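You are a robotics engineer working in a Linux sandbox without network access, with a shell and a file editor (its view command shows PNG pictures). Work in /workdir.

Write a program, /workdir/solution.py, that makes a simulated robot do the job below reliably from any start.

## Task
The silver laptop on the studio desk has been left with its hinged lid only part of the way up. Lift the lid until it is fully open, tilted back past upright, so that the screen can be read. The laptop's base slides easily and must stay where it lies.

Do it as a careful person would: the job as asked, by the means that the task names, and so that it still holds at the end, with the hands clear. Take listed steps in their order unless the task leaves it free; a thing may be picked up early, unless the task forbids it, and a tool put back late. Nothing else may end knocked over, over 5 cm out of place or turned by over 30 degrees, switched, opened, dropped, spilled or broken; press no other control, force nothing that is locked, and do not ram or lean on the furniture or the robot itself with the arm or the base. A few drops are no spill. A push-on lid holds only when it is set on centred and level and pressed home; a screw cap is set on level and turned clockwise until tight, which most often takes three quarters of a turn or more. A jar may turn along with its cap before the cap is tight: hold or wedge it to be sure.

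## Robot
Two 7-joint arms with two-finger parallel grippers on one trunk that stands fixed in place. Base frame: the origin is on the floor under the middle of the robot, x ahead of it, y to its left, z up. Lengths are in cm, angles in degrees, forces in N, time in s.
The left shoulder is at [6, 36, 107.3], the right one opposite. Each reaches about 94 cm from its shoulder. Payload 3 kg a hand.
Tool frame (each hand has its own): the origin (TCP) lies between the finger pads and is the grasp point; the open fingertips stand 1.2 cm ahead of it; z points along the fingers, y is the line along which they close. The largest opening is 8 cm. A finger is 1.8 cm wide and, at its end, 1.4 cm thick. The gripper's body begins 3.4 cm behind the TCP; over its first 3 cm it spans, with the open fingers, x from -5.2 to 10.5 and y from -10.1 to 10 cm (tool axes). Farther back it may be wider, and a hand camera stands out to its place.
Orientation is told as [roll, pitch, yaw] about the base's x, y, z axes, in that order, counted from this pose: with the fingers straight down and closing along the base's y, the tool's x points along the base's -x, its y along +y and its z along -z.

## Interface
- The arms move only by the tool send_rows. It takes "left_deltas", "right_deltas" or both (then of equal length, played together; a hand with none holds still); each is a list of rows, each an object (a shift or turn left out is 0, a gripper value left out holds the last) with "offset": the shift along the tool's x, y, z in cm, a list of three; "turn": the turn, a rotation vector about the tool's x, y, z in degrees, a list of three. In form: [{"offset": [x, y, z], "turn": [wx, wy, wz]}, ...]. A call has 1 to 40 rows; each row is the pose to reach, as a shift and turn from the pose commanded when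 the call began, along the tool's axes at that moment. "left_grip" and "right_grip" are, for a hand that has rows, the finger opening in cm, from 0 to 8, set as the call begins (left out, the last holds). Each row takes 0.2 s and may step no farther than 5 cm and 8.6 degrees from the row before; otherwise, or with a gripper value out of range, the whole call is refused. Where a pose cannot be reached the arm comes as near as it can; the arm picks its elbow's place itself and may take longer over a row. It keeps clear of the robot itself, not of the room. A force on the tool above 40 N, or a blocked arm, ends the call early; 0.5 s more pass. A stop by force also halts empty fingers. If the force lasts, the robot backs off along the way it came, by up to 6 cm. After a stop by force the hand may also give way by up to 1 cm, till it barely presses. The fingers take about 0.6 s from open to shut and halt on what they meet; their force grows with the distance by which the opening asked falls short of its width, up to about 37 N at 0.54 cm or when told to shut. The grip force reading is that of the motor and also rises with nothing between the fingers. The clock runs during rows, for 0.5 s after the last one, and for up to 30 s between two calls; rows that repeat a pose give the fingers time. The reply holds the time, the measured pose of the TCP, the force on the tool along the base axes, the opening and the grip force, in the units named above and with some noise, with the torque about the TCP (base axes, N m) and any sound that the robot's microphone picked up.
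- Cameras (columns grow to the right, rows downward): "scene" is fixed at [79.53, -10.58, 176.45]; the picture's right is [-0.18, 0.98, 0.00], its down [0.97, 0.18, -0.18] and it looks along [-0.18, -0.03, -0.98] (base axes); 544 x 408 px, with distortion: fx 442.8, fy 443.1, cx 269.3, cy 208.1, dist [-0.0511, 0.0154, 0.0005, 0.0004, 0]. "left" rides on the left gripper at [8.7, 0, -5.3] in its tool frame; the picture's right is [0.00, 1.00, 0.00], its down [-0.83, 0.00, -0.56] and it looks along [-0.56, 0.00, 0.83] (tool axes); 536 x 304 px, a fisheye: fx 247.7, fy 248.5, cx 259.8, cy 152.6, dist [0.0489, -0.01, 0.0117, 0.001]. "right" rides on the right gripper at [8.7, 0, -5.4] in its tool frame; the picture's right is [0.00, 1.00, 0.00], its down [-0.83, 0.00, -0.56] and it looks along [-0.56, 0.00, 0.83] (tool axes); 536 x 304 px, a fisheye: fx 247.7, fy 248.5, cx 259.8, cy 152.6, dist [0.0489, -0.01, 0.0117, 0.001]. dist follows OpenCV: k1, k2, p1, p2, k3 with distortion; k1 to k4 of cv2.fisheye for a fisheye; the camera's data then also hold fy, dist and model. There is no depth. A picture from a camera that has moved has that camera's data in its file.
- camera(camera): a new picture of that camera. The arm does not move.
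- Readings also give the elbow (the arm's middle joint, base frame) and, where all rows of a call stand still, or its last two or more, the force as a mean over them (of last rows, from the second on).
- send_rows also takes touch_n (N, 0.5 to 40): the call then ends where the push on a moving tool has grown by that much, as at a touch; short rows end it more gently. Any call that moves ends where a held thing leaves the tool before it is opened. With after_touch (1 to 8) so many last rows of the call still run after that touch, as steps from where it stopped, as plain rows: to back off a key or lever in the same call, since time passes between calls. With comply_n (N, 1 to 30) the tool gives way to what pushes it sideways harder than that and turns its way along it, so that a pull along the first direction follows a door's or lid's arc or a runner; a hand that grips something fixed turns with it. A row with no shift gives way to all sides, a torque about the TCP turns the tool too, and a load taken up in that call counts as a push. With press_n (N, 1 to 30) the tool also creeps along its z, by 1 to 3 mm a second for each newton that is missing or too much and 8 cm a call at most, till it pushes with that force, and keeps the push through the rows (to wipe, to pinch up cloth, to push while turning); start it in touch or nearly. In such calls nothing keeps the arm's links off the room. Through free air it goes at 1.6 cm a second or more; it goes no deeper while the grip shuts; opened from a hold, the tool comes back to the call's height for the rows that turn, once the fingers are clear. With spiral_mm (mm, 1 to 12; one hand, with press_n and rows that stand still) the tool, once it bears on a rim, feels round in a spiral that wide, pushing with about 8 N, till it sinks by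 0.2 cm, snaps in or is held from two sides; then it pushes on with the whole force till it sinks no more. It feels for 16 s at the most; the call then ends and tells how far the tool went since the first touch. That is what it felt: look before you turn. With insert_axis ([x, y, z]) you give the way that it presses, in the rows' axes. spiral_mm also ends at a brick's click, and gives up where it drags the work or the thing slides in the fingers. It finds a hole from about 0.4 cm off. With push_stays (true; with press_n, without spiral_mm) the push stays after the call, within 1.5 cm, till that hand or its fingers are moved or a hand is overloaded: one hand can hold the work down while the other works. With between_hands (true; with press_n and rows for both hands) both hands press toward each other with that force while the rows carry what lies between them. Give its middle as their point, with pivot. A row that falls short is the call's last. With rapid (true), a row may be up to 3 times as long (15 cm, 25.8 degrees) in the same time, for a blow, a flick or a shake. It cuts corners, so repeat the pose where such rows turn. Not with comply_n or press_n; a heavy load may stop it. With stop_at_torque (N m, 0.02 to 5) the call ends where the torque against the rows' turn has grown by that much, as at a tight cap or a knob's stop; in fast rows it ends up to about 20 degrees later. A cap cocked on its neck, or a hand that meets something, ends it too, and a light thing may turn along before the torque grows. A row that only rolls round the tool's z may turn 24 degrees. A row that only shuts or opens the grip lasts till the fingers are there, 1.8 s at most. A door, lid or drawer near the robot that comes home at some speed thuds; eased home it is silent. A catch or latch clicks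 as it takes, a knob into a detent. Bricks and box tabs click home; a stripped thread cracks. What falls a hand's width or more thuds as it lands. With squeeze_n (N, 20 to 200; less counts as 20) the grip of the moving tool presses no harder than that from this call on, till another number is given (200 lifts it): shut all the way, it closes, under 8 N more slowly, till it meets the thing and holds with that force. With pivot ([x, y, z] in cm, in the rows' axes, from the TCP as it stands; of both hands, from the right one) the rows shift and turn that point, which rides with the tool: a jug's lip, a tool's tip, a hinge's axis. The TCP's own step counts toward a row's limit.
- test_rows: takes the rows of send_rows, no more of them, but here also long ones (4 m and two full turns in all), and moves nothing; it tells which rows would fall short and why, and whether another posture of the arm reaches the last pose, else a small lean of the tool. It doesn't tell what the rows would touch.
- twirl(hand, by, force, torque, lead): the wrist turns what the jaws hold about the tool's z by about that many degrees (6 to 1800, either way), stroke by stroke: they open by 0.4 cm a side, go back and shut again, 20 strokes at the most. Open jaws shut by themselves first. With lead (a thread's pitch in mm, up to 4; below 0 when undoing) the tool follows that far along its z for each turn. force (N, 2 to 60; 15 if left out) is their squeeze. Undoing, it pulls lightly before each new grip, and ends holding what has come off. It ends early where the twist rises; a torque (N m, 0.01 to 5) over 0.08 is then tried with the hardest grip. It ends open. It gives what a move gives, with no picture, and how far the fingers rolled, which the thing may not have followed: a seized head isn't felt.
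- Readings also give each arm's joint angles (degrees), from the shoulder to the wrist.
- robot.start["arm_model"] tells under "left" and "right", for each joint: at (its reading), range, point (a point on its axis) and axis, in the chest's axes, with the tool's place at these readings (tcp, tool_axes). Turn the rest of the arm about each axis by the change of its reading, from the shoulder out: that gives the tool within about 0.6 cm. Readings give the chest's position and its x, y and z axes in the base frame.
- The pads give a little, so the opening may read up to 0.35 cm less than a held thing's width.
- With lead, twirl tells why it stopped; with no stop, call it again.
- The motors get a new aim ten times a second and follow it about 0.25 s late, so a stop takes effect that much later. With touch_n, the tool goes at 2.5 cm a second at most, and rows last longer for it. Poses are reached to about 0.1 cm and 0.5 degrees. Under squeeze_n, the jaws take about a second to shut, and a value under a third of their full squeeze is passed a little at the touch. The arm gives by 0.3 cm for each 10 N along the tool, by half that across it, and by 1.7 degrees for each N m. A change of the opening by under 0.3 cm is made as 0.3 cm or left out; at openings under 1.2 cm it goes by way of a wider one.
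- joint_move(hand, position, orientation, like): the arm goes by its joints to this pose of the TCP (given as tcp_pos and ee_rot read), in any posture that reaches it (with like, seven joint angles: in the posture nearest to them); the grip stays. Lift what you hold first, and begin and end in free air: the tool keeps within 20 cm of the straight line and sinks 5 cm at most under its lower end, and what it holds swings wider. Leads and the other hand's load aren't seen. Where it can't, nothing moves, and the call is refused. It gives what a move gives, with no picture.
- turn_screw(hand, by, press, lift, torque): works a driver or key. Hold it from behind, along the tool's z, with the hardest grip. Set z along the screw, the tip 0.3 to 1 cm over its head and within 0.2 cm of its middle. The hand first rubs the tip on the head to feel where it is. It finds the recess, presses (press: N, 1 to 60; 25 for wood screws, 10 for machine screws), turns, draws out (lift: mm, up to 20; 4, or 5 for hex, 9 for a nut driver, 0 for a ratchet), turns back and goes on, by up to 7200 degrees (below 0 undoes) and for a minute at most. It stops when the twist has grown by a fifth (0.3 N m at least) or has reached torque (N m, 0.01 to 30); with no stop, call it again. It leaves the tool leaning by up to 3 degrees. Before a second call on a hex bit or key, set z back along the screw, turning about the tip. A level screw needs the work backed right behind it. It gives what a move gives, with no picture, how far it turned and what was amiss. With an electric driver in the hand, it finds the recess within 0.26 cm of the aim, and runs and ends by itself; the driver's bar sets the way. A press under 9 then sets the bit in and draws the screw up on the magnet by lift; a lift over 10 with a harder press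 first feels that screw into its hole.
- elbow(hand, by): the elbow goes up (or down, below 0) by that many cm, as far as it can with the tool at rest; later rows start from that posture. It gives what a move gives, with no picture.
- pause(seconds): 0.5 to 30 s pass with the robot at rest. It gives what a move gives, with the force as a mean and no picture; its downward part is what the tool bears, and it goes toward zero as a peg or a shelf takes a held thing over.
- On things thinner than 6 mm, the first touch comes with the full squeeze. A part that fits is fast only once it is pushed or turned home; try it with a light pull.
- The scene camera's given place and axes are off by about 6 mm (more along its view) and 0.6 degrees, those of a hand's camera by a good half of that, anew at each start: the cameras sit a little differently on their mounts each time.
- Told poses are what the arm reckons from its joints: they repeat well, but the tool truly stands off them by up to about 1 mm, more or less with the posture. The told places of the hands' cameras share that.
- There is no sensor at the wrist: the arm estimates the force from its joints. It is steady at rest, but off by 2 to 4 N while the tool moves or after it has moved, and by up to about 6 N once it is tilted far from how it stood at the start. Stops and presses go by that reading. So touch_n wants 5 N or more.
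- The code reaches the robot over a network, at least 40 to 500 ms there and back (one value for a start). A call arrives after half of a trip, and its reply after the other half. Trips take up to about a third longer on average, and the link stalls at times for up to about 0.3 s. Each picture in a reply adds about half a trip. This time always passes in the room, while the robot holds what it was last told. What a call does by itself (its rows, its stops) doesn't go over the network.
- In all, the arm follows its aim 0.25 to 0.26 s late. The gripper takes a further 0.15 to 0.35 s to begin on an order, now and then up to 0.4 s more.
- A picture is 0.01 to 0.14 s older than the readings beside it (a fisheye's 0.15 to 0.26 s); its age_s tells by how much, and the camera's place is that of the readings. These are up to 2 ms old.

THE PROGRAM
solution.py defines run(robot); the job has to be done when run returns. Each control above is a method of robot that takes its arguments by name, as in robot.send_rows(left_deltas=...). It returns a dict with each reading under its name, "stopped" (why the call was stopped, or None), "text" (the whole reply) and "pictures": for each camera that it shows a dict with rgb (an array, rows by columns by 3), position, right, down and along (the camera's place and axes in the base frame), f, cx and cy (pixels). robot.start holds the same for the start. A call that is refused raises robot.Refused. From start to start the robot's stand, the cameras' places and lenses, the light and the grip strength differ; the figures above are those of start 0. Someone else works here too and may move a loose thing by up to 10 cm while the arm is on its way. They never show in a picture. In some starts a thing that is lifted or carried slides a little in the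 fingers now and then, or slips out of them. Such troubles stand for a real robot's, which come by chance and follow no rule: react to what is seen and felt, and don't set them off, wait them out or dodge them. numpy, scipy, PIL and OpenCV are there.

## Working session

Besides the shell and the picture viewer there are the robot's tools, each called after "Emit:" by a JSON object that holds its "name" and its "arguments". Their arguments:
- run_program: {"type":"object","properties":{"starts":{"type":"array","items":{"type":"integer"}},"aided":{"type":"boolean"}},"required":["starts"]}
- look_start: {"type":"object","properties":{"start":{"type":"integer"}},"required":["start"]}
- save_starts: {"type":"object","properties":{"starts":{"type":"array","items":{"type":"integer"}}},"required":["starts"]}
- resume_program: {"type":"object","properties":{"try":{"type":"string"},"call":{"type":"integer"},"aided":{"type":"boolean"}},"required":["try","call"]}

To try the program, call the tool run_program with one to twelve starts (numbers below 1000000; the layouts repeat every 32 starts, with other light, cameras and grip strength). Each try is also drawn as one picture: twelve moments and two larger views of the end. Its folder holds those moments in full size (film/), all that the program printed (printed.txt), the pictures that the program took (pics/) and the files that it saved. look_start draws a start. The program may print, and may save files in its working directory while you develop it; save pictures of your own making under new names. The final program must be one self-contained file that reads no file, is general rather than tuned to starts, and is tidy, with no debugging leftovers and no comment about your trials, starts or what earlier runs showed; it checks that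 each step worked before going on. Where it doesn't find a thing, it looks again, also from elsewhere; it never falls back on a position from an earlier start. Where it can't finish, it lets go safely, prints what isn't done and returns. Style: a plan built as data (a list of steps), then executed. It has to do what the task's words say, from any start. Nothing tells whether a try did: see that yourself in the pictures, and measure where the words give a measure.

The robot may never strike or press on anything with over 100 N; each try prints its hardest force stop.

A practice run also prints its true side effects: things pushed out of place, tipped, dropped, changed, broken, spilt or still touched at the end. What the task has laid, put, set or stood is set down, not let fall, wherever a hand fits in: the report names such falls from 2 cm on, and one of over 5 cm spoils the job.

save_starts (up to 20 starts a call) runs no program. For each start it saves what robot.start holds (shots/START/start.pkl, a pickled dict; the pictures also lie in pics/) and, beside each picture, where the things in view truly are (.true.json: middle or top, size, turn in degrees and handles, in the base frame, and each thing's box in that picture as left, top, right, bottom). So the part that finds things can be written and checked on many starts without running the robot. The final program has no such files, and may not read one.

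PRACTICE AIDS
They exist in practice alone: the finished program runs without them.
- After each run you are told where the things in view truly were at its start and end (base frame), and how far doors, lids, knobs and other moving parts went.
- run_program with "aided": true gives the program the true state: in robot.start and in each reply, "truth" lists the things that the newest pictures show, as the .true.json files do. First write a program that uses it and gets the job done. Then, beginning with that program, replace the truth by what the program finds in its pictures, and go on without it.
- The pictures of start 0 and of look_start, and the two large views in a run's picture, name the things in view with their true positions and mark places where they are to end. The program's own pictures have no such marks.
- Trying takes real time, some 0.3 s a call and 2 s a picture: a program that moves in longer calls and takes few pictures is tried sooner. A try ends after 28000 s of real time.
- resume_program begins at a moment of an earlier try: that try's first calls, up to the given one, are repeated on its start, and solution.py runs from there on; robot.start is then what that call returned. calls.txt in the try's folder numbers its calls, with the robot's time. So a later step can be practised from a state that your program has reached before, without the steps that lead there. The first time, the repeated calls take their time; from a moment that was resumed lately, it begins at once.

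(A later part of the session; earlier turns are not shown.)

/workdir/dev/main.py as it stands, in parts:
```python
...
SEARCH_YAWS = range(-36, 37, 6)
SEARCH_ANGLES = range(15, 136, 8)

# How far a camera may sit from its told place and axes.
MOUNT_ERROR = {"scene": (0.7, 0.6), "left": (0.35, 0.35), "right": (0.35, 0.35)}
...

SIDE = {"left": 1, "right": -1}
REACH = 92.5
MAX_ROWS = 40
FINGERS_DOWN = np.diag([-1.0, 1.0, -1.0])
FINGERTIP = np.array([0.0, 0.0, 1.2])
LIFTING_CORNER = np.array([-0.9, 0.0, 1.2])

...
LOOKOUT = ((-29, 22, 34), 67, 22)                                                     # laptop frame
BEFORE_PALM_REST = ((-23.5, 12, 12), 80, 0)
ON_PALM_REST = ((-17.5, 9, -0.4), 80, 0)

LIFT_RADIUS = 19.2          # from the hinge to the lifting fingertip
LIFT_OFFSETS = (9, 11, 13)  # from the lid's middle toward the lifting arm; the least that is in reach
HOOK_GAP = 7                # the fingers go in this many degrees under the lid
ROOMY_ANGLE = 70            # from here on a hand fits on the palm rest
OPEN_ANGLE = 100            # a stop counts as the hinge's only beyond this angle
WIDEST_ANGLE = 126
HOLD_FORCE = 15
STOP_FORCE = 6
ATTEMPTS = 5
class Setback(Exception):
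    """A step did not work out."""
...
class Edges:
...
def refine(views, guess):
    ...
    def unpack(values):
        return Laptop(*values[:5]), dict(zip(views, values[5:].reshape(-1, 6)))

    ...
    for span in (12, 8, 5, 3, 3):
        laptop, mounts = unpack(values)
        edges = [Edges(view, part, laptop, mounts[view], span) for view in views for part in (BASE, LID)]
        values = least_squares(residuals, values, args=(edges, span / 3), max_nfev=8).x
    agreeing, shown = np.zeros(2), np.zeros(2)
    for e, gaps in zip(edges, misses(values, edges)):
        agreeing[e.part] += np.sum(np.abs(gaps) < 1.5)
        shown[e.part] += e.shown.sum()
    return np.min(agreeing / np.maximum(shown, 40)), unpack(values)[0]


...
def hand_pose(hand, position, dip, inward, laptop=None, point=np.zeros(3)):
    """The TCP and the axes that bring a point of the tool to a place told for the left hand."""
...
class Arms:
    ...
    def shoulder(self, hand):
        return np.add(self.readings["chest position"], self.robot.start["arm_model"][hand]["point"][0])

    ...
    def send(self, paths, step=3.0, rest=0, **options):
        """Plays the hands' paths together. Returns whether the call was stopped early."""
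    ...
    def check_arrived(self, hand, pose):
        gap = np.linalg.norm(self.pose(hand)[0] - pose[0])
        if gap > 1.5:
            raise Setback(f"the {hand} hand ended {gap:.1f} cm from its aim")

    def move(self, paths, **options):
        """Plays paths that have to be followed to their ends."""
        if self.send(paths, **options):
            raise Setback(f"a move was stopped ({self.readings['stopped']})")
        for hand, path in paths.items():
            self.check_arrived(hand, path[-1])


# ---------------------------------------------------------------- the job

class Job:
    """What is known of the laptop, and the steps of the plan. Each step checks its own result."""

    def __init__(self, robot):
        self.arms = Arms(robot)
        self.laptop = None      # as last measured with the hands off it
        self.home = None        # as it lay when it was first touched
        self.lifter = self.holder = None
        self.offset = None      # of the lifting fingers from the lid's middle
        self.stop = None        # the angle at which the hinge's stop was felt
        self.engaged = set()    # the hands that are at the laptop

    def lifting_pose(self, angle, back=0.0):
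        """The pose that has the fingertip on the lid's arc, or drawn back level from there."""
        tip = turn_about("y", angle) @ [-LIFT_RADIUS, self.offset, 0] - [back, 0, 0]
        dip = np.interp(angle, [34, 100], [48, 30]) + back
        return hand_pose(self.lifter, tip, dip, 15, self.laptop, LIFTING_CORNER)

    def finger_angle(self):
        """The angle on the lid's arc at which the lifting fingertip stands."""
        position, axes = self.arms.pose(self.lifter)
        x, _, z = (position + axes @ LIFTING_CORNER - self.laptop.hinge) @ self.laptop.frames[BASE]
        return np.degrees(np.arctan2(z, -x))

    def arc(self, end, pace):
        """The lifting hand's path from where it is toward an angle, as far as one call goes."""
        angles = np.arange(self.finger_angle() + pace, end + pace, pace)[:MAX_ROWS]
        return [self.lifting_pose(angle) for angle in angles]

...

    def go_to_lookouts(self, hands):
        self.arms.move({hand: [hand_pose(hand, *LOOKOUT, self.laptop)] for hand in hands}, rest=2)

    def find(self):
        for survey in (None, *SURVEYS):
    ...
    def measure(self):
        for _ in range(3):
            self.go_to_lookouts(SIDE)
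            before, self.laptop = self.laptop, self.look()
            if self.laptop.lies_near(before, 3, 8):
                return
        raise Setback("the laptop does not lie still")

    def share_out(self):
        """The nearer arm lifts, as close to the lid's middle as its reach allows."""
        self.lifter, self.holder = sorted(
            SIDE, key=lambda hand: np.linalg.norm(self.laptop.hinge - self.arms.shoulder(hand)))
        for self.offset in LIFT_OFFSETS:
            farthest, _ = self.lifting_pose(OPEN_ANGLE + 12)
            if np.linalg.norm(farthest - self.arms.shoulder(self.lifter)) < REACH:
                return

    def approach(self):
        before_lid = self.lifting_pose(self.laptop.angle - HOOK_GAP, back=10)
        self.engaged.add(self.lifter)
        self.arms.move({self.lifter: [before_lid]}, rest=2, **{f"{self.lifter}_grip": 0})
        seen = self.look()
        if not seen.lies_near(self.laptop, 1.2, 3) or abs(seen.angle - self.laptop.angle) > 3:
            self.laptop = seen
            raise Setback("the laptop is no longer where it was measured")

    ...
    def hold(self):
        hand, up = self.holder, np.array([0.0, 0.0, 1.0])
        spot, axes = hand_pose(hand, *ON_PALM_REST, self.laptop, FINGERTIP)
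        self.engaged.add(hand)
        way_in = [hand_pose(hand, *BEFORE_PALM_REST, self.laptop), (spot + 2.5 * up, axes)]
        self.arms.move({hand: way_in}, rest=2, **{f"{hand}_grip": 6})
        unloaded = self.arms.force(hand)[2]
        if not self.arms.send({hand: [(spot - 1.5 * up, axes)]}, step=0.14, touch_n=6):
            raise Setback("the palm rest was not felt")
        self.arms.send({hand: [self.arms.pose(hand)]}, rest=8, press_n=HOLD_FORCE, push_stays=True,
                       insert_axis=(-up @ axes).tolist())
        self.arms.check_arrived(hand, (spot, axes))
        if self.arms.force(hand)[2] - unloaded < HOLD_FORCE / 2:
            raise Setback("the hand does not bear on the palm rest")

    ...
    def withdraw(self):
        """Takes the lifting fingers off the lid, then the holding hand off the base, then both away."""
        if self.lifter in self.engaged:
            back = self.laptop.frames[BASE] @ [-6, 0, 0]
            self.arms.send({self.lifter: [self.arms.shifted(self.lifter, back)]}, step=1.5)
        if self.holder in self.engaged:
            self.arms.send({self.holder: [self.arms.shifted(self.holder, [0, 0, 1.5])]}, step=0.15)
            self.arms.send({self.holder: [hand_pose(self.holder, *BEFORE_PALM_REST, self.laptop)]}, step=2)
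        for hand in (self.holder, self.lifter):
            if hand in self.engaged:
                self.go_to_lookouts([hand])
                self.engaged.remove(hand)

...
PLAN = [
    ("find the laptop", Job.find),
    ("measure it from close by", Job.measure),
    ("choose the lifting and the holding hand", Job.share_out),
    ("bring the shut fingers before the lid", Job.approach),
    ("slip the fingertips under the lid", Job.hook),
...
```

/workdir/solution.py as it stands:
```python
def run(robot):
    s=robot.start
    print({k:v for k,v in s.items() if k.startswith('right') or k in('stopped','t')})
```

```bash
cd /workdir; cp dev/main.py dev/main_v1.py; python3 - <<'EOF'
s=open('dev/main.py').read()
def rep(a,b):
    global s
    assert s.count(a)==1,(s.count(a),a)
    s=s.replace(a,b)
rep('''SEARCH_ANGLES = range(15, 136, 8)
''','''SEARCH_ANGLES = range(15, 136, 8)
LID_RANGE = (10, 145)           # a fit with the lid outside these angles is a mistake
''')
rep('''SIDE = {"left": 1, "right": -1}
REACH = 92.5
''','''SIDE = {"right": -1, "left": 1}
REACH = 93.5
ELBOW_UP = [0, 20, 0, 120, 0, 0, 0]     # joint angles with no roll in the upper arm or the forearm
''')
rep('''FINGERTIP = np.array([0.0, 0.0, 1.2])
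''','''PRESSING_CORNER = np.array([0.9, 0.0, 1.2])
''')
rep('''BEFORE_PALM_REST = ((-23.5, 12, 12), 80, 0)
ON_PALM_REST = ((-17.5, 9, -0.4), 80, 0)

LIFT_RADIUS = 19.2          # from the hinge to the lifting fingertip
LIFT_OFFSETS = (9, 11, 13)  # from the lid's middle toward the lifting arm; the least that is in reach
''','''BEFORE_PALM_REST = ((-25, 11, 10), 70, 10)
ON_PALM_REST = ((-18.3, 8, -0.4), 70, 10)

LIFT_RADIUS = 19.5          # from the hinge to the lifting fingertip
LIFT_OFFSET = 12            # from the lid's middle toward the lifting arm
LIFT_INWARD = 20            # the lifting hand points on along its arm
''')
rep('''ROOMY_ANGLE = 70 ''','''ROOMY_ANGLE = 50 ''')
rep('''HOLD_FORCE = 15''','''HOLD_FORCE = 20''')
rep('''    return np.min(agreeing / np.maximum(shown, 40)), unpack(values)[0]
''','''    laptop, _ = unpack(values)
    if not LID_RANGE[0] < laptop.angle < LID_RANGE[1]:
        return 0.0, laptop
    return np.min(agreeing / np.maximum(shown, 40)), laptop
''')
rep('''        for hand, path in paths.items():
            self.check_arrived(hand, path[-1])

''','''        for hand, path in paths.items():
            self.check_arrived(hand, path[-1])

    def swing(self, hand, pose):
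        """Goes through free air by the joints, so that the wrist bends over without a spin."""
        position, axes = pose
        orientation = Rotation.from_matrix(axes @ FINGERS_DOWN.T).as_euler("xyz", degrees=True)
        self.readings = self.robot.joint_move(
            hand=hand, position=position.tolist(), orientation=orientation.tolist(), like=ELBOW_UP)
        if self.readings["stopped"]:
            raise Setback(f"a move was stopped ({self.readings['stopped']})")
        self.check_arrived(hand, pose)

''')
rep('''        self.offset = None      # of the lifting fingers from the lid's middle
''','')
rep('''    def lifting_pose(self, angle, back=0.0):''','''    def lifting_pose(self, angle, back=0.0, hand=None):''')
rep('''[-LIFT_RADIUS, self.offset, 0]''','''[-LIFT_RADIUS, LIFT_OFFSET, 0]''')
rep('''hand_pose(self.lifter, tip, dip, 15, self.laptop, LIFTING_CORNER)''','''hand_pose(hand or self.lifter, tip, dip, LIFT_INWARD, self.laptop, LIFTING_CORNER)''')
a=s.index('    def share_out(self):'); b=s.index('    def approach(self):')
s=s[:a]+'''    def share_out(self):
        """The right arm lifts, unless the end of the arc is too far for it and nearer to the left."""
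        def stretch(hand):
            farthest, _ = self.lifting_pose(OPEN_ANGLE + 12, hand=hand)
            return max(np.linalg.norm(farthest - self.arms.shoulder(hand)), REACH)

        self.lifter, self.holder = sorted(SIDE, key=stretch)

'''+s[b:]
rep('''        self.arms.move({self.lifter: [before_lid]}, rest=2, **{f"{self.lifter}_grip": 0})
''','''        self.arms.swing(self.lifter, before_lid)
        self.arms.move({self.lifter: [before_lid]}, rest=4, **{f"{self.lifter}_grip": 0})
''')
rep('''self.laptop, FINGERTIP)''','''self.laptop, PRESSING_CORNER)''')
rep('''(spot + 2.5 * up, axes)]
        self.arms.move({hand: way_in}, rest=2, **{f"{hand}_grip": 6})''','''(spot + 2 * up, axes)]
        self.arms.move({hand: way_in}, rest=2, **{f"{hand}_grip": 8})''')
rep('''[-6, 0, 0]''','''[-10, 0, 0]''')
rep('''                self.go_to_lookouts([hand])
''','''                self.arms.swing(hand, hand_pose(hand, *LOOKOUT, self.laptop))
''')
rep('''    def go_to_lookouts(self, hands):
        self.arms.move({hand: [hand_pose(hand, *LOOKOUT, self.laptop)] for hand in hands}, rest=2)

''','')
rep('''            self.go_to_lookouts(SIDE)
''','''            self.arms.move({hand: [hand_pose(hand, *LOOKOUT, self.laptop)] for hand in SIDE}, rest=2)
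''')
open('dev/main.py','w').write(s)
EOF
cat > dev/hook.py <<'EOF'


# ---- development logging
import pickle as _pk
_run, _locate, _refine = run, locate, refine
_LOG, _FITS, _OUT = [], [], []
def _p(*a): _OUT.append(' '.join(map(str, a)))
def refine(v, g):
    r = _refine(v, g); _FITS.append(r); return r
def locate(p, e=None):
    _FITS.clear(); r = _locate(p, e); _LOG.append((p, e and list(e), r and list(r)))
    b = max(_FITS)
    _p('  fit', list(p), len(_FITS), 'first %.2f best %.2f' % (_FITS[0][0], b[0]), np.round(b[1], 2).tolist()); return r
class _Spy:
    def __init__(s, r): s.r = r; s.start = r.start; s.Refused = r.Refused
    def camera(s, **k): return s.r.camera(**k)
    def show(s, l, h, n):
        tr = {t['name']: t for t in l.get('truth', [])}; lid = tr.get('laptop lid', {}); b = tr.get('laptop', {})
        _p('  %5.1f' % l['t'], h[0], n, l[h + '_tcp_pos'], 'F', l[h + '_contact_force'], 'q', [round(a) for a in l[h + '_joint angles']], (l['stopped'] or '')[:18], lid.get('now', ''), lid.get('pivot', ''), b.get('centre', ''), b.get('yaw', ''))
    def joint_move(s, **k):
        l = s.r.joint_move(**k); s.show(l, k['hand'], 'J'); return l
    def send_rows(s, **k):
        l = s.r.send_rows(**k)
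        for h in SIDE:
            if h + '_deltas' in k: s.show(l, h, len(k[h + '_deltas']))
        return l
def run(robot):
    try: _run(_Spy(robot))
    finally:
        _pk.dump(_LOG, open('looks.pkl', 'wb')); open('trace.txt', 'w').write('\n'.join(_OUT) + '\n')
EOF
cat dev/main.py dev/hook.py > solution.py; python3 -c "import solution"
```

```text
(no output)
```

Emit:
{"name": "run_program", "arguments": {"starts": [0,1], "aided": true}}

```text
start 0: the program ran to its end; ended at 69 s after 31 calls; force stops 0; side effects: none; picture: runs/013_start0/film.png
truly, at the start (base frame, cm): laptop lid middle [73.9, -2.0, 83.3], turned to 34.0 degrees (shut 0.0, open 110.0)
truly, at the end (base frame, cm): laptop lid middle [86.1, -2.3, 87.2], turned to 110.0 degrees (shut 0.0, open 110.0); computer mouse middle [75.5, 30.5, 77.3], turned -125.0 degrees; laptop middle [72.0, -2.0, 76.5], turned -91.0 degrees
truly, parts that move: laptop lid turns from 0 (shut) to 110 (open) degrees: 34 at the start, 34 to 110 on the way, 110 at the end; equaliser air knob turns from 0 (shut) to 270 (open) degrees: 135 at the start, 135 to 135 on the way, 135 at the end; equaliser bite knob turns from 0 (shut) to 270 (open) degrees: 135 at the start, 135 to 135 on the way, 135 at the end; equaliser body knob turns from 0 (shut) to 270 (open) degrees: 135 at the start, 135 to 135 on the way, 135 at the end; equaliser bass knob turns from 0 (shut) to 270 (open) degrees: 135 at the start, 135 to 135 on the way, 135 at the end; compressor makeup knob turns from 0 (shut) to 270 (open) degrees: 0 at the start, 0 to 0 on the way, 0 at the end; compressor attack dial turns from 0 (shut) to 180 (open) degrees: 0 at the start, 0 to 0 on the way, 0 at the end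; compressor ratio dial turns from 0 (shut) to 180 (open) degrees: 0 at the start, 0 to 0 on the way, 0 at the end
The lid is open to its stop, at 110 degrees.
The base stayed in place (measured shift 0.3 cm, turn 1.0 degrees).

start 1: the program ran to its end; ended at 171 s after 116 calls; force stops 0; side effects: none; picture: runs/013_start1/film.png
truly, at the start (base frame, cm): laptop lid middle [78.9, 3.0, 83.3], turned to 34.0 degrees (shut 0.0, open 110.0)
truly, at the end (base frame, cm): laptop lid middle [91.1, 2.7, 87.2], turned to 110.0 degrees (shut 0.0, open 110.0); computer mouse middle [80.5, 35.5, 77.3], turned -125.0 degrees; laptop middle [77.0, 2.9, 76.5], turned -91.0 degrees
truly, parts that move: laptop lid turns from 0 (shut) to 110 (open) degrees: 34 at the start, 34 to 110 on the way, 110 at the end; equaliser air knob turns from 0 (shut) to 270 (open) degrees: 135 at the start, 135 to 135 on the way, 135 at the end; equaliser bite knob turns from 0 (shut) to 270 (open) degrees: 135 at the start, 135 to 135 on the way, 135 at the end; equaliser body knob turns from 0 (shut) to 270 (open) degrees: 135 at the start, 135 to 135 on the way, 135 at the end; equaliser bass knob turns from 0 (shut) to 270 (open) degrees: 135 at the start, 135 to 135 on the way, 135 at the end; compressor makeup knob turns from 0 (shut) to 270 (open) degrees: 0 at the start, 0 to 0 on the way, 0 at the end; compressor attack dial turns from 0 (shut) to 180 (open) degrees: 0 at the start, 0 to 0 on the way, 0 at the end; compressor ratio dial turns from 0 (shut) to 180 (open) degrees: 0 at the start, 0 to 0 on the way, 0 at the end
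Could not see that the lid stays open: the lid stands at only 55 degrees.
Could not see that the lid stays open: the lid stands at only 56 degrees.
Could not see that the lid stays open: the lid stands at only 58 degrees.
The lid is open to its stop, at 110 degrees.
The base stayed in place (measured shift 0.3 cm, turn 1.1 degrees).
```

```bash
cd /workdir; cat runs/013_start0/trace.txt | cut -c1-200; echo; cut -c1-200 runs/013_start1/trace.txt | head -60; grep fit runs/013_start1/trace.txt
```

```text
  fit ['scene', 'right', 'left'] 16 first 0.00 best 0.98 [82.79, -2.05, 77.08, -0.14, 34.09]
    7.3 r 9 [53.73, -24.05, 111.09] F [1.9, -1.4, 0.8] q [11, -22, 2, 143, 7, 36, -13]  34.0 [82.7, -2.1, 77.5] [72.2, -2.0, 76.6] -90.0
    7.3 l 9 [53.84, 20.01, 111.1] F [1.5, 2.5, -1.8] q [18, -20, 1, 141, 3, 36, -6]  34.0 [82.7, -2.1, 77.5] [72.2, -2.0, 76.6] -90.0
  fit ['scene', 'right', 'left'] 1 first 0.94 best 0.94 [82.84, -1.87, 77.05, -0.23, 33.92]
   11.2 r J [54.11, -14.23, 86.45] F [2.5, -1.7, 1.4] q [24, 18, 6, 148, 21, -19, -13]  34.0 [82.7, -2.1, 77.5] [72.2, -2.0, 76.6] -90.0
   13.0 r 5 [54.1, -14.22, 86.45] F [2.2, -1.6, 1.4] q [24, 18, 6, 148, 21, -19, -13]  34.0 [82.7, -2.1, 77.5] [72.2, -2.0, 76.6] -90.0
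  fit ['scene', 'right', 'left'] 1 first 0.98 best 0.98 [82.88, -1.99, 77.24, -0.21, 33.65]
   19.4 r 20 [63.98, -14.37, 86.17] F [2.0, -1.9, 1.0] q [12, 31, 12, 133, 13, -27, -14]  34.0 [82.7, -2.1, 77.5] [72.2, -2.0, 76.6] -90.0
   23.6 r 17 [68.99, -14.21, 92.3] F [-2.1, -0.3, -1.3] q [10, 28, 12, 127, 12, -22, -15]  51.6 [82.7, -2.0, 77.5] [72.2, -2.0, 76.6] -90.0
  fit ['scene', 'left'] 1 first 0.85 best 0.85 [82.42, -2.18, 77.22, -0.39, 51.46]
   28.5 l 15 [65.05, 6.13, 80.06] F [1.4, 1.3, -0.6] q [25, 38, 0, 113, -28, 10, 41]  51.7 [82.7, -2.0, 77.5] [72.2, -2.0, 76.6] -90.0
   32.2 l 25 [65.09, 6.14, 78.47] F [1.1, 3.5, 1.0] q [26, 41, -1, 112, -28, 9, 42] stopped in row 15  51.7 [82.7, -2.0, 77.5] [72.2, -2.0, 76.6] -90.0
   34.9 l 9 [65.09, 6.1, 78.43] F [-5.9, 8.4, 21.1] q [26, 41, -1, 112, -28, 9, 42]  51.7 [82.7, -2.1, 77.5] [72.2, -2.0, 76.6] -90.0
   43.7 r 40 [80.1, -14.29, 96.44] F [-1.5, -2.3, -2.4] q [5, 39, 14, 106, 6, -20, -15]  88.5 [82.7, -2.1, 77.5] [72.2, -2.0, 76.6] -90.0
   47.7 r 16 [85.0, -14.39, 96.11] F [-1.2, -2.2, 1.3] q [4, 48, 15, 93, 3, -19, -15]  103.3 [82.7, -2.1, 77.5] [72.2, -2.0, 76.6] -90.0
   53.2 r 40 [87.16, -14.46, 95.44] F [-0.5, -4.0, 1.6] q [4, 52, 15, 87, 2, -17, -15] stopped in row 23  110.0 [82.7, -2.1, 77.5] [72.2, -2.0, 76.6] -90.0
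   54.8 r 40 [87.17, -14.46, 95.45] F [0.3, -3.5, 0.4] q [4, 52, 15, 87, 2, -17, -15] stopped in row 4 ( 110.0 [82.7, -2.1, 77.5] [72.2, -2.0, 76.6] -90.0
   57.8 r 7 [77.36, -14.41, 95.42] F [2.8, -3.5, -0.1] q [3, 39, 16, 112, 4, -30, -13]  110.0 [82.7, -2.1, 77.5] [72.2, -2.0, 76.6] -90.0
   60.8 l 11 [65.08, 6.16, 78.84] F [0.9, 1.9, -1.4] q [25, 40, -1, 112, -28, 9, 42]  110.0 [82.5, -2.2, 77.3] [72.0, -2.0, 76.5] -91.0
   62.9 l 6 [57.78, 9.18, 87.06] F [1.3, -0.2, -2.2] q [26, 20, 0, 132, -28, 10, 42]  110.0 [82.5, -2.2, 77.3] [72.0, -2.0, 76.5] -91.0
   65.0 l J [53.95, 20.27, 111.0] F [1.9, 2.2, -0.7] q [19, -19, -1, 141, 2, 35, -6]  110.0 [82.5, -2.2, 77.3] [72.0, -2.0, 76.5] -91.0
   67.7 r J [53.79, -23.81, 111.0] F [2.6, -0.6, -0.3] q [18, -21, -4, 143, 3, 36, -10]  110.0 [82.5, -2.2, 77.3] [72.0, -2.0, 76.5] -91.0
  fit ['scene', 'right', 'left'] 1 first 1.00 best 1.00 [82.68, -2.1, 76.93, -1.23, 109.93]

  fit ['scene', 'right', 'left'] 16 first 0.00 best 0.96 [87.81, 3.22, 77.03, -0.29, 33.92]
    6.2 r 9 [58.63, -18.67, 111.06] F [1.7, -1.3, 0.0] q [11, -11, 7, 132, 4, 36, -7]  34.0 [87.7, 2.9, 77.5] [77.2, 3.0, 76.6] -90.0
    6.2 l 9 [58.89, 25.39, 111.09] F [-1.6, 0.3, 0.2] q [9, -13, 2, 135, 8, 36, -17]  34.0 [87.7, 2.9, 77.5] [77.2, 3.0, 76.6] -90.0
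  fit ['scene', 'right', 'left'] 1 first 0.94 best 0.94 [87.99, 3.02, 77.02, -0.3, 33.96]
    8.8 r J [59.27, -9.31, 86.41] F [2.6, 1.7, 0.6] q [36, 25, -4, 135, 25, -12, -13]  34.0 [87.7, 2.9, 77.5] [77.2, 3.0, 76.6] -90.0
   10.3 r 5 [59.18, -9.31, 86.37] F [0.5, 0.7, 0.0] q [38, 25, -5, 135, 26, -12, -13]  34.0 [87.7, 2.9, 77.5] [77.2, 3.0, 76.6] -90.0
  fit ['scene', 'right', 'left'] 1 first 0.98 best 0.98 [88.17, 2.97, 77.11, -0.24, 33.84]
   15.6 r 20 [69.22, -9.34, 86.2] F [0.3, -0.2, 0.2] q [25, 37, 2, 119, 17, -19, -13]  34.0 [87.7, 2.9, 77.5] [77.2, 3.0, 76.6] -90.0
   19.6 r 17 [74.16, -9.41, 92.26] F [-2.3, 1.9, -3.8] q [21, 35, 3, 113, 15, -15, -13]  51.9 [87.7, 3.0, 77.5] [77.2, 3.0, 76.6] -90.0
  fit ['scene', 'left'] 1 first 0.87 best 0.87 [88.39, 2.86, 77.16, -0.47, 51.74]
   23.6 l 15 [70.18, 10.92, 80.04] F [-2.6, -0.2, 0.1] q [22, 42, -1, 108, -15, 11, 24]  52.1 [87.7, 3.0, 77.5] [77.2, 3.0, 76.6] -90.0
   27.2 l 25 [70.15, 10.95, 78.49] F [-0.8, -0.3, 0.0] q [21, 44, -1, 107, -14, 10, 24] stopped in row 15  52.1 [87.7, 3.0, 77.5] [77.2, 3.0, 76.6] -90.0
   29.6 l 9 [70.16, 10.93, 78.47] F [-6.2, 2.3, 19.1] q [21, 44, -1, 107, -14, 10, 24]  52.1 [87.7, 2.9, 77.5] [77.2, 3.0, 76.6] -90.0
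   30.9 r 40 [74.51, -9.45, 92.67] F [-0.5, -1.8, 0.2] q [22, 35, 2, 112, 16, -14, -13] stopped in row 3 ( 53.9 [87.7, 2.9, 77.5] [77.2, 3.0, 76.6] -90.0
   32.3 r 40 [74.83, -9.32, 92.76] F [2.9, 0.2, 1.7] q [22, 36, 2, 111, 15, -15, -13] stopped in row 4 ( 55.2 [87.7, 2.9, 77.5] [77.2, 3.0, 76.6] -90.0
   34.4 r 7 [64.9, -9.28, 92.76] F [1.8, -0.2, 1.3] q [26, 26, 3, 131, 19, -26, -12]  55.1 [87.7, 2.9, 77.5] [77.2, 3.0, 76.6] -90.0
   37.2 l 11 [70.11, 10.96, 78.78] F [-0.6, -0.8, -1.6] q [22, 43, -1, 107, -14, 10, 24]  55.0 [87.5, 2.8, 77.3] [77.0, 2.9, 76.5] -91.0
   39.0 l 6 [63.02, 14.14, 86.97] F [-1.7, -0.5, -1.2] q [22, 23, -2, 128, -15, 10, 24]  55.0 [87.5, 2.8, 77.3] [77.0, 2.9, 76.5] -91.0
   41.0 l J [59.13, 25.2, 111.03] F [0.7, -1.2, -1.9] q [20, -13, -8, 134, 4, 36, -14]  55.0 [87.5, 2.8, 77.3] [77.0, 2.9, 76.5] -91.0
   43.2 r J [58.88, -18.88, 111.07] F [0.8, -0.2, -1.1] q [22, -10, -4, 132, 1, 35, -5]  55.0 [87.5, 2.8, 77.3] [77.0, 2.9, 76.5] -91.0
  fit ['scene', 'right', 'left'] 1 first 0.92 best 0.92 [87.87, 2.81, 76.89, -1.3, 55.06]
  fit ['scene', 'right', 'left'] 1 first 0.92 best 0.92 [87.86, 2.8, 76.91, -1.3, 55.03]
   45.6 r 3 [58.35, -18.49, 110.87] F [0.6, -1.4, -0.5] q [22, -11, -3, 133, 0, 35, -2]  55.0 [87.5, 2.8, 77.3] [77.0, 2.9, 76.5] -91.0
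   45.6 l 3 [59.3, 25.44, 110.86] F [-0.3, -1.8, -1.5] q [20, -12, -9, 134, 5, 35, -16]  55.0 [87.5, 2.8, 77.3] [77.0, 2.9, 76.5] -91.0
  fit ['scene', 'right', 'left'] 1 first 0.92 best 0.92 [87.87, 2.8, 76.89, -1.26, 55.06]
   48.1 r J [63.34, -9.25, 91.83] F [1.8, -0.4, 0.7] q [39, 22, -18, 130, -24, -8, 30]  55.0 [87.5, 2.8, 77.3] [77.0, 2.9, 76.5] -91.0
   49.7 r 5 [63.08, -9.04, 91.83] F [3.2, 0.0, -1.0] q [40, 22, -18, 131, -24, -8, 30]  55.0 [87.5, 2.8, 77.3] [77.0, 2.9, 76.5] -91.0
  fit ['scene', 'right', 'left'] 1 first 0.94 best 0.94 [87.88, 2.73, 77.06, -1.17, 54.82]
   55.1 r 21 [73.18, -9.32, 91.67] F [1.7, 0.6, 0.3] q [33, 36, -16, 114, -22, -16, 29]  55.0 [87.5, 2.8, 77.3] [77.0, 2.9, 76.5] -91.0
  fit ['scene', 'left'] 1 first 0.86 best 0.86 [88.15, 2.58, 77.05, -1.39, 54.82]
   59.1 l 15 [70.09, 11.06, 79.94] F [-1.1, -0.6, 0.5] q [28, 42, -7, 108, 2, 11, 11]  55.0 [87.5, 2.8, 77.3] [77.0, 2.9, 76.5] -91.0
   62.7 l 26 [70.12, 11.04, 78.44] F [-2.4, -0.7, 0.6] q [28, 44, -7, 107, 2, 10, 11] stopped in row 15  55.0 [87.5, 2.8, 77.3] [77.0, 2.9, 76.5] -91.0
   65.1 l 9 [70.16, 10.99, 78.4] F [-10.8, 2.0, 20.3] q [28, 44, -7, 107, 2, 10, 11]  54.9 [87.5, 2.8, 77.3] [77.0, 2.9, 76.5] -91.0
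   67.3 r 40 [74.59, -9.4, 92.67] F [1.5, 0.0, -0.2] q [31, 36, -15, 111, -23, -15, 28] stopped in row 8 ( 55.1 [87.5, 2.8, 77.3] [77.0, 2.9, 76.5] -91.0
   68.5 r 40 [74.72, -9.44, 92.83] F [1.1, -0.2, 0.8] q [30, 36, -15, 111, -23, -16, 28] stopped in row 3 ( 56.0 [87.5, 2.8, 77.4] [77.0, 2.9, 76.5] -91.0
   71.2 r 7 [64.73, -9.17, 92.79] F [1.6, 0.3, 1.7] q [51, 28, -29, 132, -11, -25, 24]  56.0 [87.5, 2.8, 77.4] [77.0, 2.9, 76.5] -91.0
   74.0 l 11 [70.1, 11.06, 78.83] F [-2.1, -1.1, -0.4] q [28, 43, -6, 108, 2, 10, 11]  55.9 [87.5, 2.8, 77.3] [77.0, 2.9, 76.5] -91.0
   75.8 l 6 [63.02, 14.32, 86.89] F [-1.1, -0.9, -1.7] q [31, 24, -9, 128, 0, 9, 12]  55.9 [87.5, 2.8, 77.3] [77.0, 2.9, 76.5] -91.0
   77.8 l J [59.38, 25.49, 110.93] F [-1.1, 0.2, 0.4] q [25, -13, -14, 134, 3, 36, -15]  55.9 [87.5, 2.8, 77.3] [77.0, 2.9, 76.5] -91.0
   80.0 r J [58.46, -18.63, 110.85] F [1.1, -0.8, -1.1] q [17, -11, 1, 133, 2, 35, -3]  55.9 [87.5, 2.8, 77.3] [77.0, 2.9, 76.5] -91.0
  fit ['scene', 'right', 'left'] 1 first 0.92 best 0.92 [87.87, 2.79, 76.92, -1.32, 55.91]
  fit ['scene', 'right', 'left'] 1 first 0.92 best 0.92 [87.88, 2.78, 76.9, -1.31, 55.93]
   83.2 r 3 [58.41, -18.48, 110.91] F [0.2, -0.4, -2.1] q [17, -11, 1, 133, 3, 35, -4]  55.9 [87.5, 2.8, 77.3] [77.0, 2.9, 76.5] -91.0
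   83.2 l 3 [59.4, 25.45, 110.91] F [-0.9, 1.2, -0.5] q [25, -12, -14, 134, 3, 36, -15]  55.9 [87.5, 2.8, 77.3] [77.0, 2.9, 76.5] -91.0
  fit ['scene', 'right', 'left'] 1 first 0.92 best 0.92 [87.87, 2.78, 76.91, -1.31, 55.93]
   85.6 r J [63.44, -9.13, 92.08] F [2.1, 0.4, 1.5] q [40, 22, -19, 130, -23, -8, 30]  55.9 [87.5, 2.8, 77.3] [77.0, 2.9, 76.5] -91.0
   87.2 r 5 [63.44, -9.16, 91.99] F [1.4, 0.5, 0.2] q [37, 22, -16, 130, -24, -8, 30]  55.9 [87.5, 2.8, 77.3] [77.0, 2.9, 76.5] -91.0
  fit ['scene', 'right', 'left'] 1 first 0.95 best 0.95 [87.88, 2.7, 77.05, -1.17, 55.72]
   92.4 r 20 [73.34, -9.45, 91.8] F [1.7, 0.0, 0.7] q [33, 36, -16, 114, -22, -15, 28]  55.9 [87.5, 2.8, 77.3] [77.0, 2.9, 76.5] -91.0
  fit ['scene', 'left'] 1 first 0.86 best 0.86 [88.15, 2.56, 77.05, -1.35, 55.69]
   96.5 l 15 [70.16, 10.96, 79.91] F [-0.9, -0.2, -0.5] q [29, 42, -7, 108, 3, 10, 10]  55.9 [87.5, 2.8, 77.3] [77.0, 2.9, 76.5] -91.0
  100.0 l 25 [70.15, 11.06, 78.44] F [-0.1, -0.6, -0.4] q [29, 44, -7, 108, 3, 9, 10] stopped in row 15  55.9 [87.5, 2.8, 77.3] [77.0, 2.9, 76.5] -91.0
  102.4 l 9 [70.16, 10.97, 78.43] F [-6.0, 1.9, 19.9] q [29, 44, -7, 108, 3, 9, 10]  55.8 [87.5, 2.7, 77.3] [77.0, 2.9, 76.5] -91.0
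  104.9 r 40 [75.08, -9.49, 93.06] F [1.8, -0.2, -0.4] q [30, 36, -14, 110, -22, -15, 28] stopped in row 9 ( 57.3 [87.5, 2.7, 77.3] [77.0, 2.9, 76.5] -91.0
  106.2 r 40 [75.32, -9.39, 93.22] F [2.0, 0.6, -0.2] q [29, 36, -13, 110, -23, -16, 28] stopped in row 4 ( 58.6 [87.5, 2.7, 77.4] [77.0, 2.9, 76.5] -91.0
  108.3 r 7 [65.32, -9.22, 93.13] F [0.4, -0.4, 0.9] q [50, 28, -28, 131, -11, -25, 23]  58.5 [87.5, 2.7, 77.4] [77.0, 2.9, 76.5] -91.0
  111.1 l 11 [70.08, 11.05, 78.72] F [0.1, -0.1, -0.8] q [29, 43, -7, 108, 3, 9, 10]  58.5 [87.5, 2.7, 77.3] [77.0, 2.9, 76.5] -91.0
  113.1 l 6 [63.17, 14.36, 86.89] F [0.8, 0.2, -1.9] q [31, 24, -10, 128, 1, 10, 10]  58.5 [87.5, 2.7, 77.3] [77.0, 2.9, 76.5] -91.0
  114.9 l J [59.36, 25.39, 110.86] F [0.1, -0.4, -0.5] q [22, -12, -11, 134, 4, 36, -16]  58.5 [87.5, 2.7, 77.3] [77.0, 2.9, 76.5] -91.0
  117.1 r J [58.42, -18.61, 110.86] F [2.0, 0.1, 1.2] q [17, -11, 1, 133, 2, 35, -4]  58.5 [87.5, 2.7, 77.3] [77.0, 2.9, 76.5] -91.0
  fit ['scene', 'right', 'left'] 16 first 0.00 best 0.96 [87.81, 3.22, 77.03, -0.29, 33.92]
  fit ['scene', 'right', 'left'] 1 first 0.94 best 0.94 [87.99, 3.02, 77.02, -0.3, 33.96]
  fit ['scene', 'right', 'left'] 1 first 0.98 best 0.98 [88.17, 2.97, 77.11, -0.24, 33.84]
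  fit ['scene', 'left'] 1 first 0.87 best 0.87 [88.39, 2.86, 77.16, -0.47, 51.74]
  fit ['scene', 'right', 'left'] 1 first 0.92 best 0.92 [87.87, 2.81, 76.89, -1.3, 55.06]
  fit ['scene', 'right', 'left'] 1 first 0.92 best 0.92 [87.86, 2.8, 76.91, -1.3, 55.03]
  fit ['scene', 'right', 'left'] 1 first 0.92 best 0.92 [87.87, 2.8, 76.89, -1.26, 55.06]
  fit ['scene', 'right', 'left'] 1 first 0.94 best 0.94 [87.88, 2.73, 77.06, -1.17, 54.82]
  fit ['scene', 'left'] 1 first 0.86 best 0.86 [88.15, 2.58, 77.05, -1.39, 54.82]
  fit ['scene', 'right', 'left'] 1 first 0.92 best 0.92 [87.87, 2.79, 76.92, -1.32, 55.91]
  fit ['scene', 'right', 'left'] 1 first 0.92 best 0.92 [87.88, 2.78, 76.9, -1.31, 55.93]
  fit ['scene', 'right', 'left'] 1 first 0.92 best 0.92 [87.87, 2.78, 76.91, -1.31, 55.93]
  fit ['scene', 'right', 'left'] 1 first 0.95 best 0.95 [87.88, 2.7, 77.05, -1.17, 55.72]
  fit ['scene', 'left'] 1 first 0.86 best 0.86 [88.15, 2.56, 77.05, -1.35, 55.69]
  fit ['scene', 'right', 'left'] 1 first 0.92 best 0.92 [87.89, 2.83, 76.93, -1.28, 58.45]
  fit ['scene', 'right', 'left'] 1 first 0.91 best 0.91 [87.88, 2.82, 76.95, -1.26, 58.4]
  fit ['scene', 'right', 'left'] 1 first 0.92 best 0.92 [87.89, 2.82, 76.99, -1.28, 58.36]
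  fit ['scene', 'right', 'left'] 1 first 0.95 best 0.95 [87.86, 2.71, 77.07, -1.26, 58.22]
  fit ['scene', 'left'] 1 first 0.86 best 0.86 [88.16, 2.58, 77.1, -1.36, 58.26]
  fit ['scene', 'right', 'left'] 1 first 1.00 best 1.00 [87.86, 2.74, 76.92, -1.36, 109.75]
```

View /workdir/runs/013_start0/film.png

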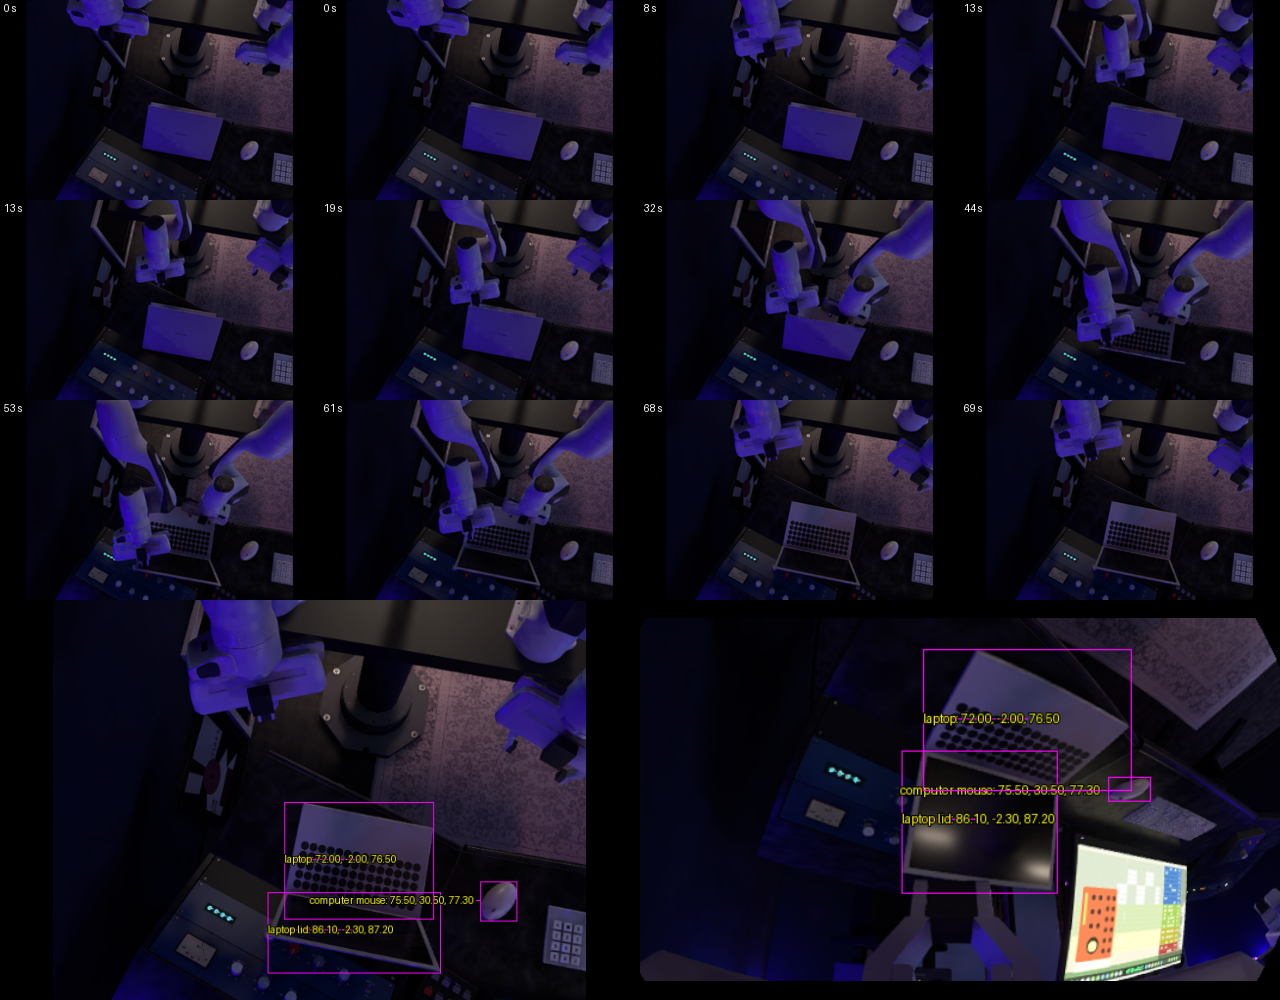

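```bash
cd /workdir; cat > dev/x1.py <<'EOF'

def _share(self): self.lifter, self.holder = "left", "right"
def _push(self):
    while self.finger_angle() < 102:
        self.arms.move({self.lifter: self.arc(104, 1.2)}, touch_n=12)
    a = self.finger_angle()
    for k in range(14):
        a += 0.7
        self.arms.send({self.lifter: [self.lifting_pose(a)]}, step=0.1, rest=3, touch_n=25)
        r = self.arms.readings
        _p('     a %.1f real %.1f' % (a, self.finger_angle()), r.get('left_mean force'), 'holder', r['right_tcp_pos'], r['right_contact_force'], [t for t in r['truth'] if t['name']=='laptop lid'][0]['axis'])
    self.stop = 108
PLAN[2] = (PLAN[2][0], _share); PLAN[7] = (PLAN[7][0], _push); ATTEMPTS = 1
EOF
cat dev/main.py dev/hook.py dev/x1.py > solution.py
```

```text
(no output)
```

Emit:
{"name": "run_program", "arguments": {"starts": [4], "aided": true}}

```text
start 4: the program ran to its end; ended at 80 s after 43 calls; force stops 0; side effects: none; picture: runs/014_start4/film.png
truly, at the start (base frame, cm): laptop lid middle [78.9, 3.0, 83.3], turned to 34.0 degrees (shut 0.0, open 110.0); computer mouse middle [80.5, 35.5, 77.3], turned -125.0 degrees
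truly, at the end (base frame, cm): laptop lid middle [91.8, 2.5, 87.2], turned to 110.0 degrees (shut 0.0, open 110.0); computer mouse middle [80.5, 35.5, 77.3], turned -125.0 degrees
truly, parts that move: laptop lid turns from 0 (shut) to 110 (open) degrees: 34 at the start, 34 to 110 on the way, 110 at the end; transport bounce button slides from 0 (shut) to 3 (open) mm: -0 at the start, -0 to -0 on the way, -0 at the end; keyboard number pad plus key slides from 0 (shut) to 2 (open) mm: -0 at the start, -0 to -0 on the way, -0 at the end; transport click button slides from 0 (shut) to 3 (open) mm: -0 at the start, -0 to -0 on the way, -0 at the end; keyboard number pad 3 key slides from 0 (shut) to 2 (open) mm: -0 at the start, -0 to -0 on the way, -0 at the end; equaliser bypass switch turns from 0 (shut) to 50 (open) degrees: -0 at the start, -0 to -0 on the way, -0 at the end; transport record button slides from 0 (shut) to 3 (open) mm: -0 at the start, -0 to -0 on the way, -0 at the end; equaliser bass knob turns from 0 (shut) to 270 (open) degrees: 135 at the start, 135 to 135 on the way, 135 at the end
The lid is open to its stop, at 110 degrees.
The base stayed in place (measured shift 0.6 cm, turn 3.8 degrees).
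```

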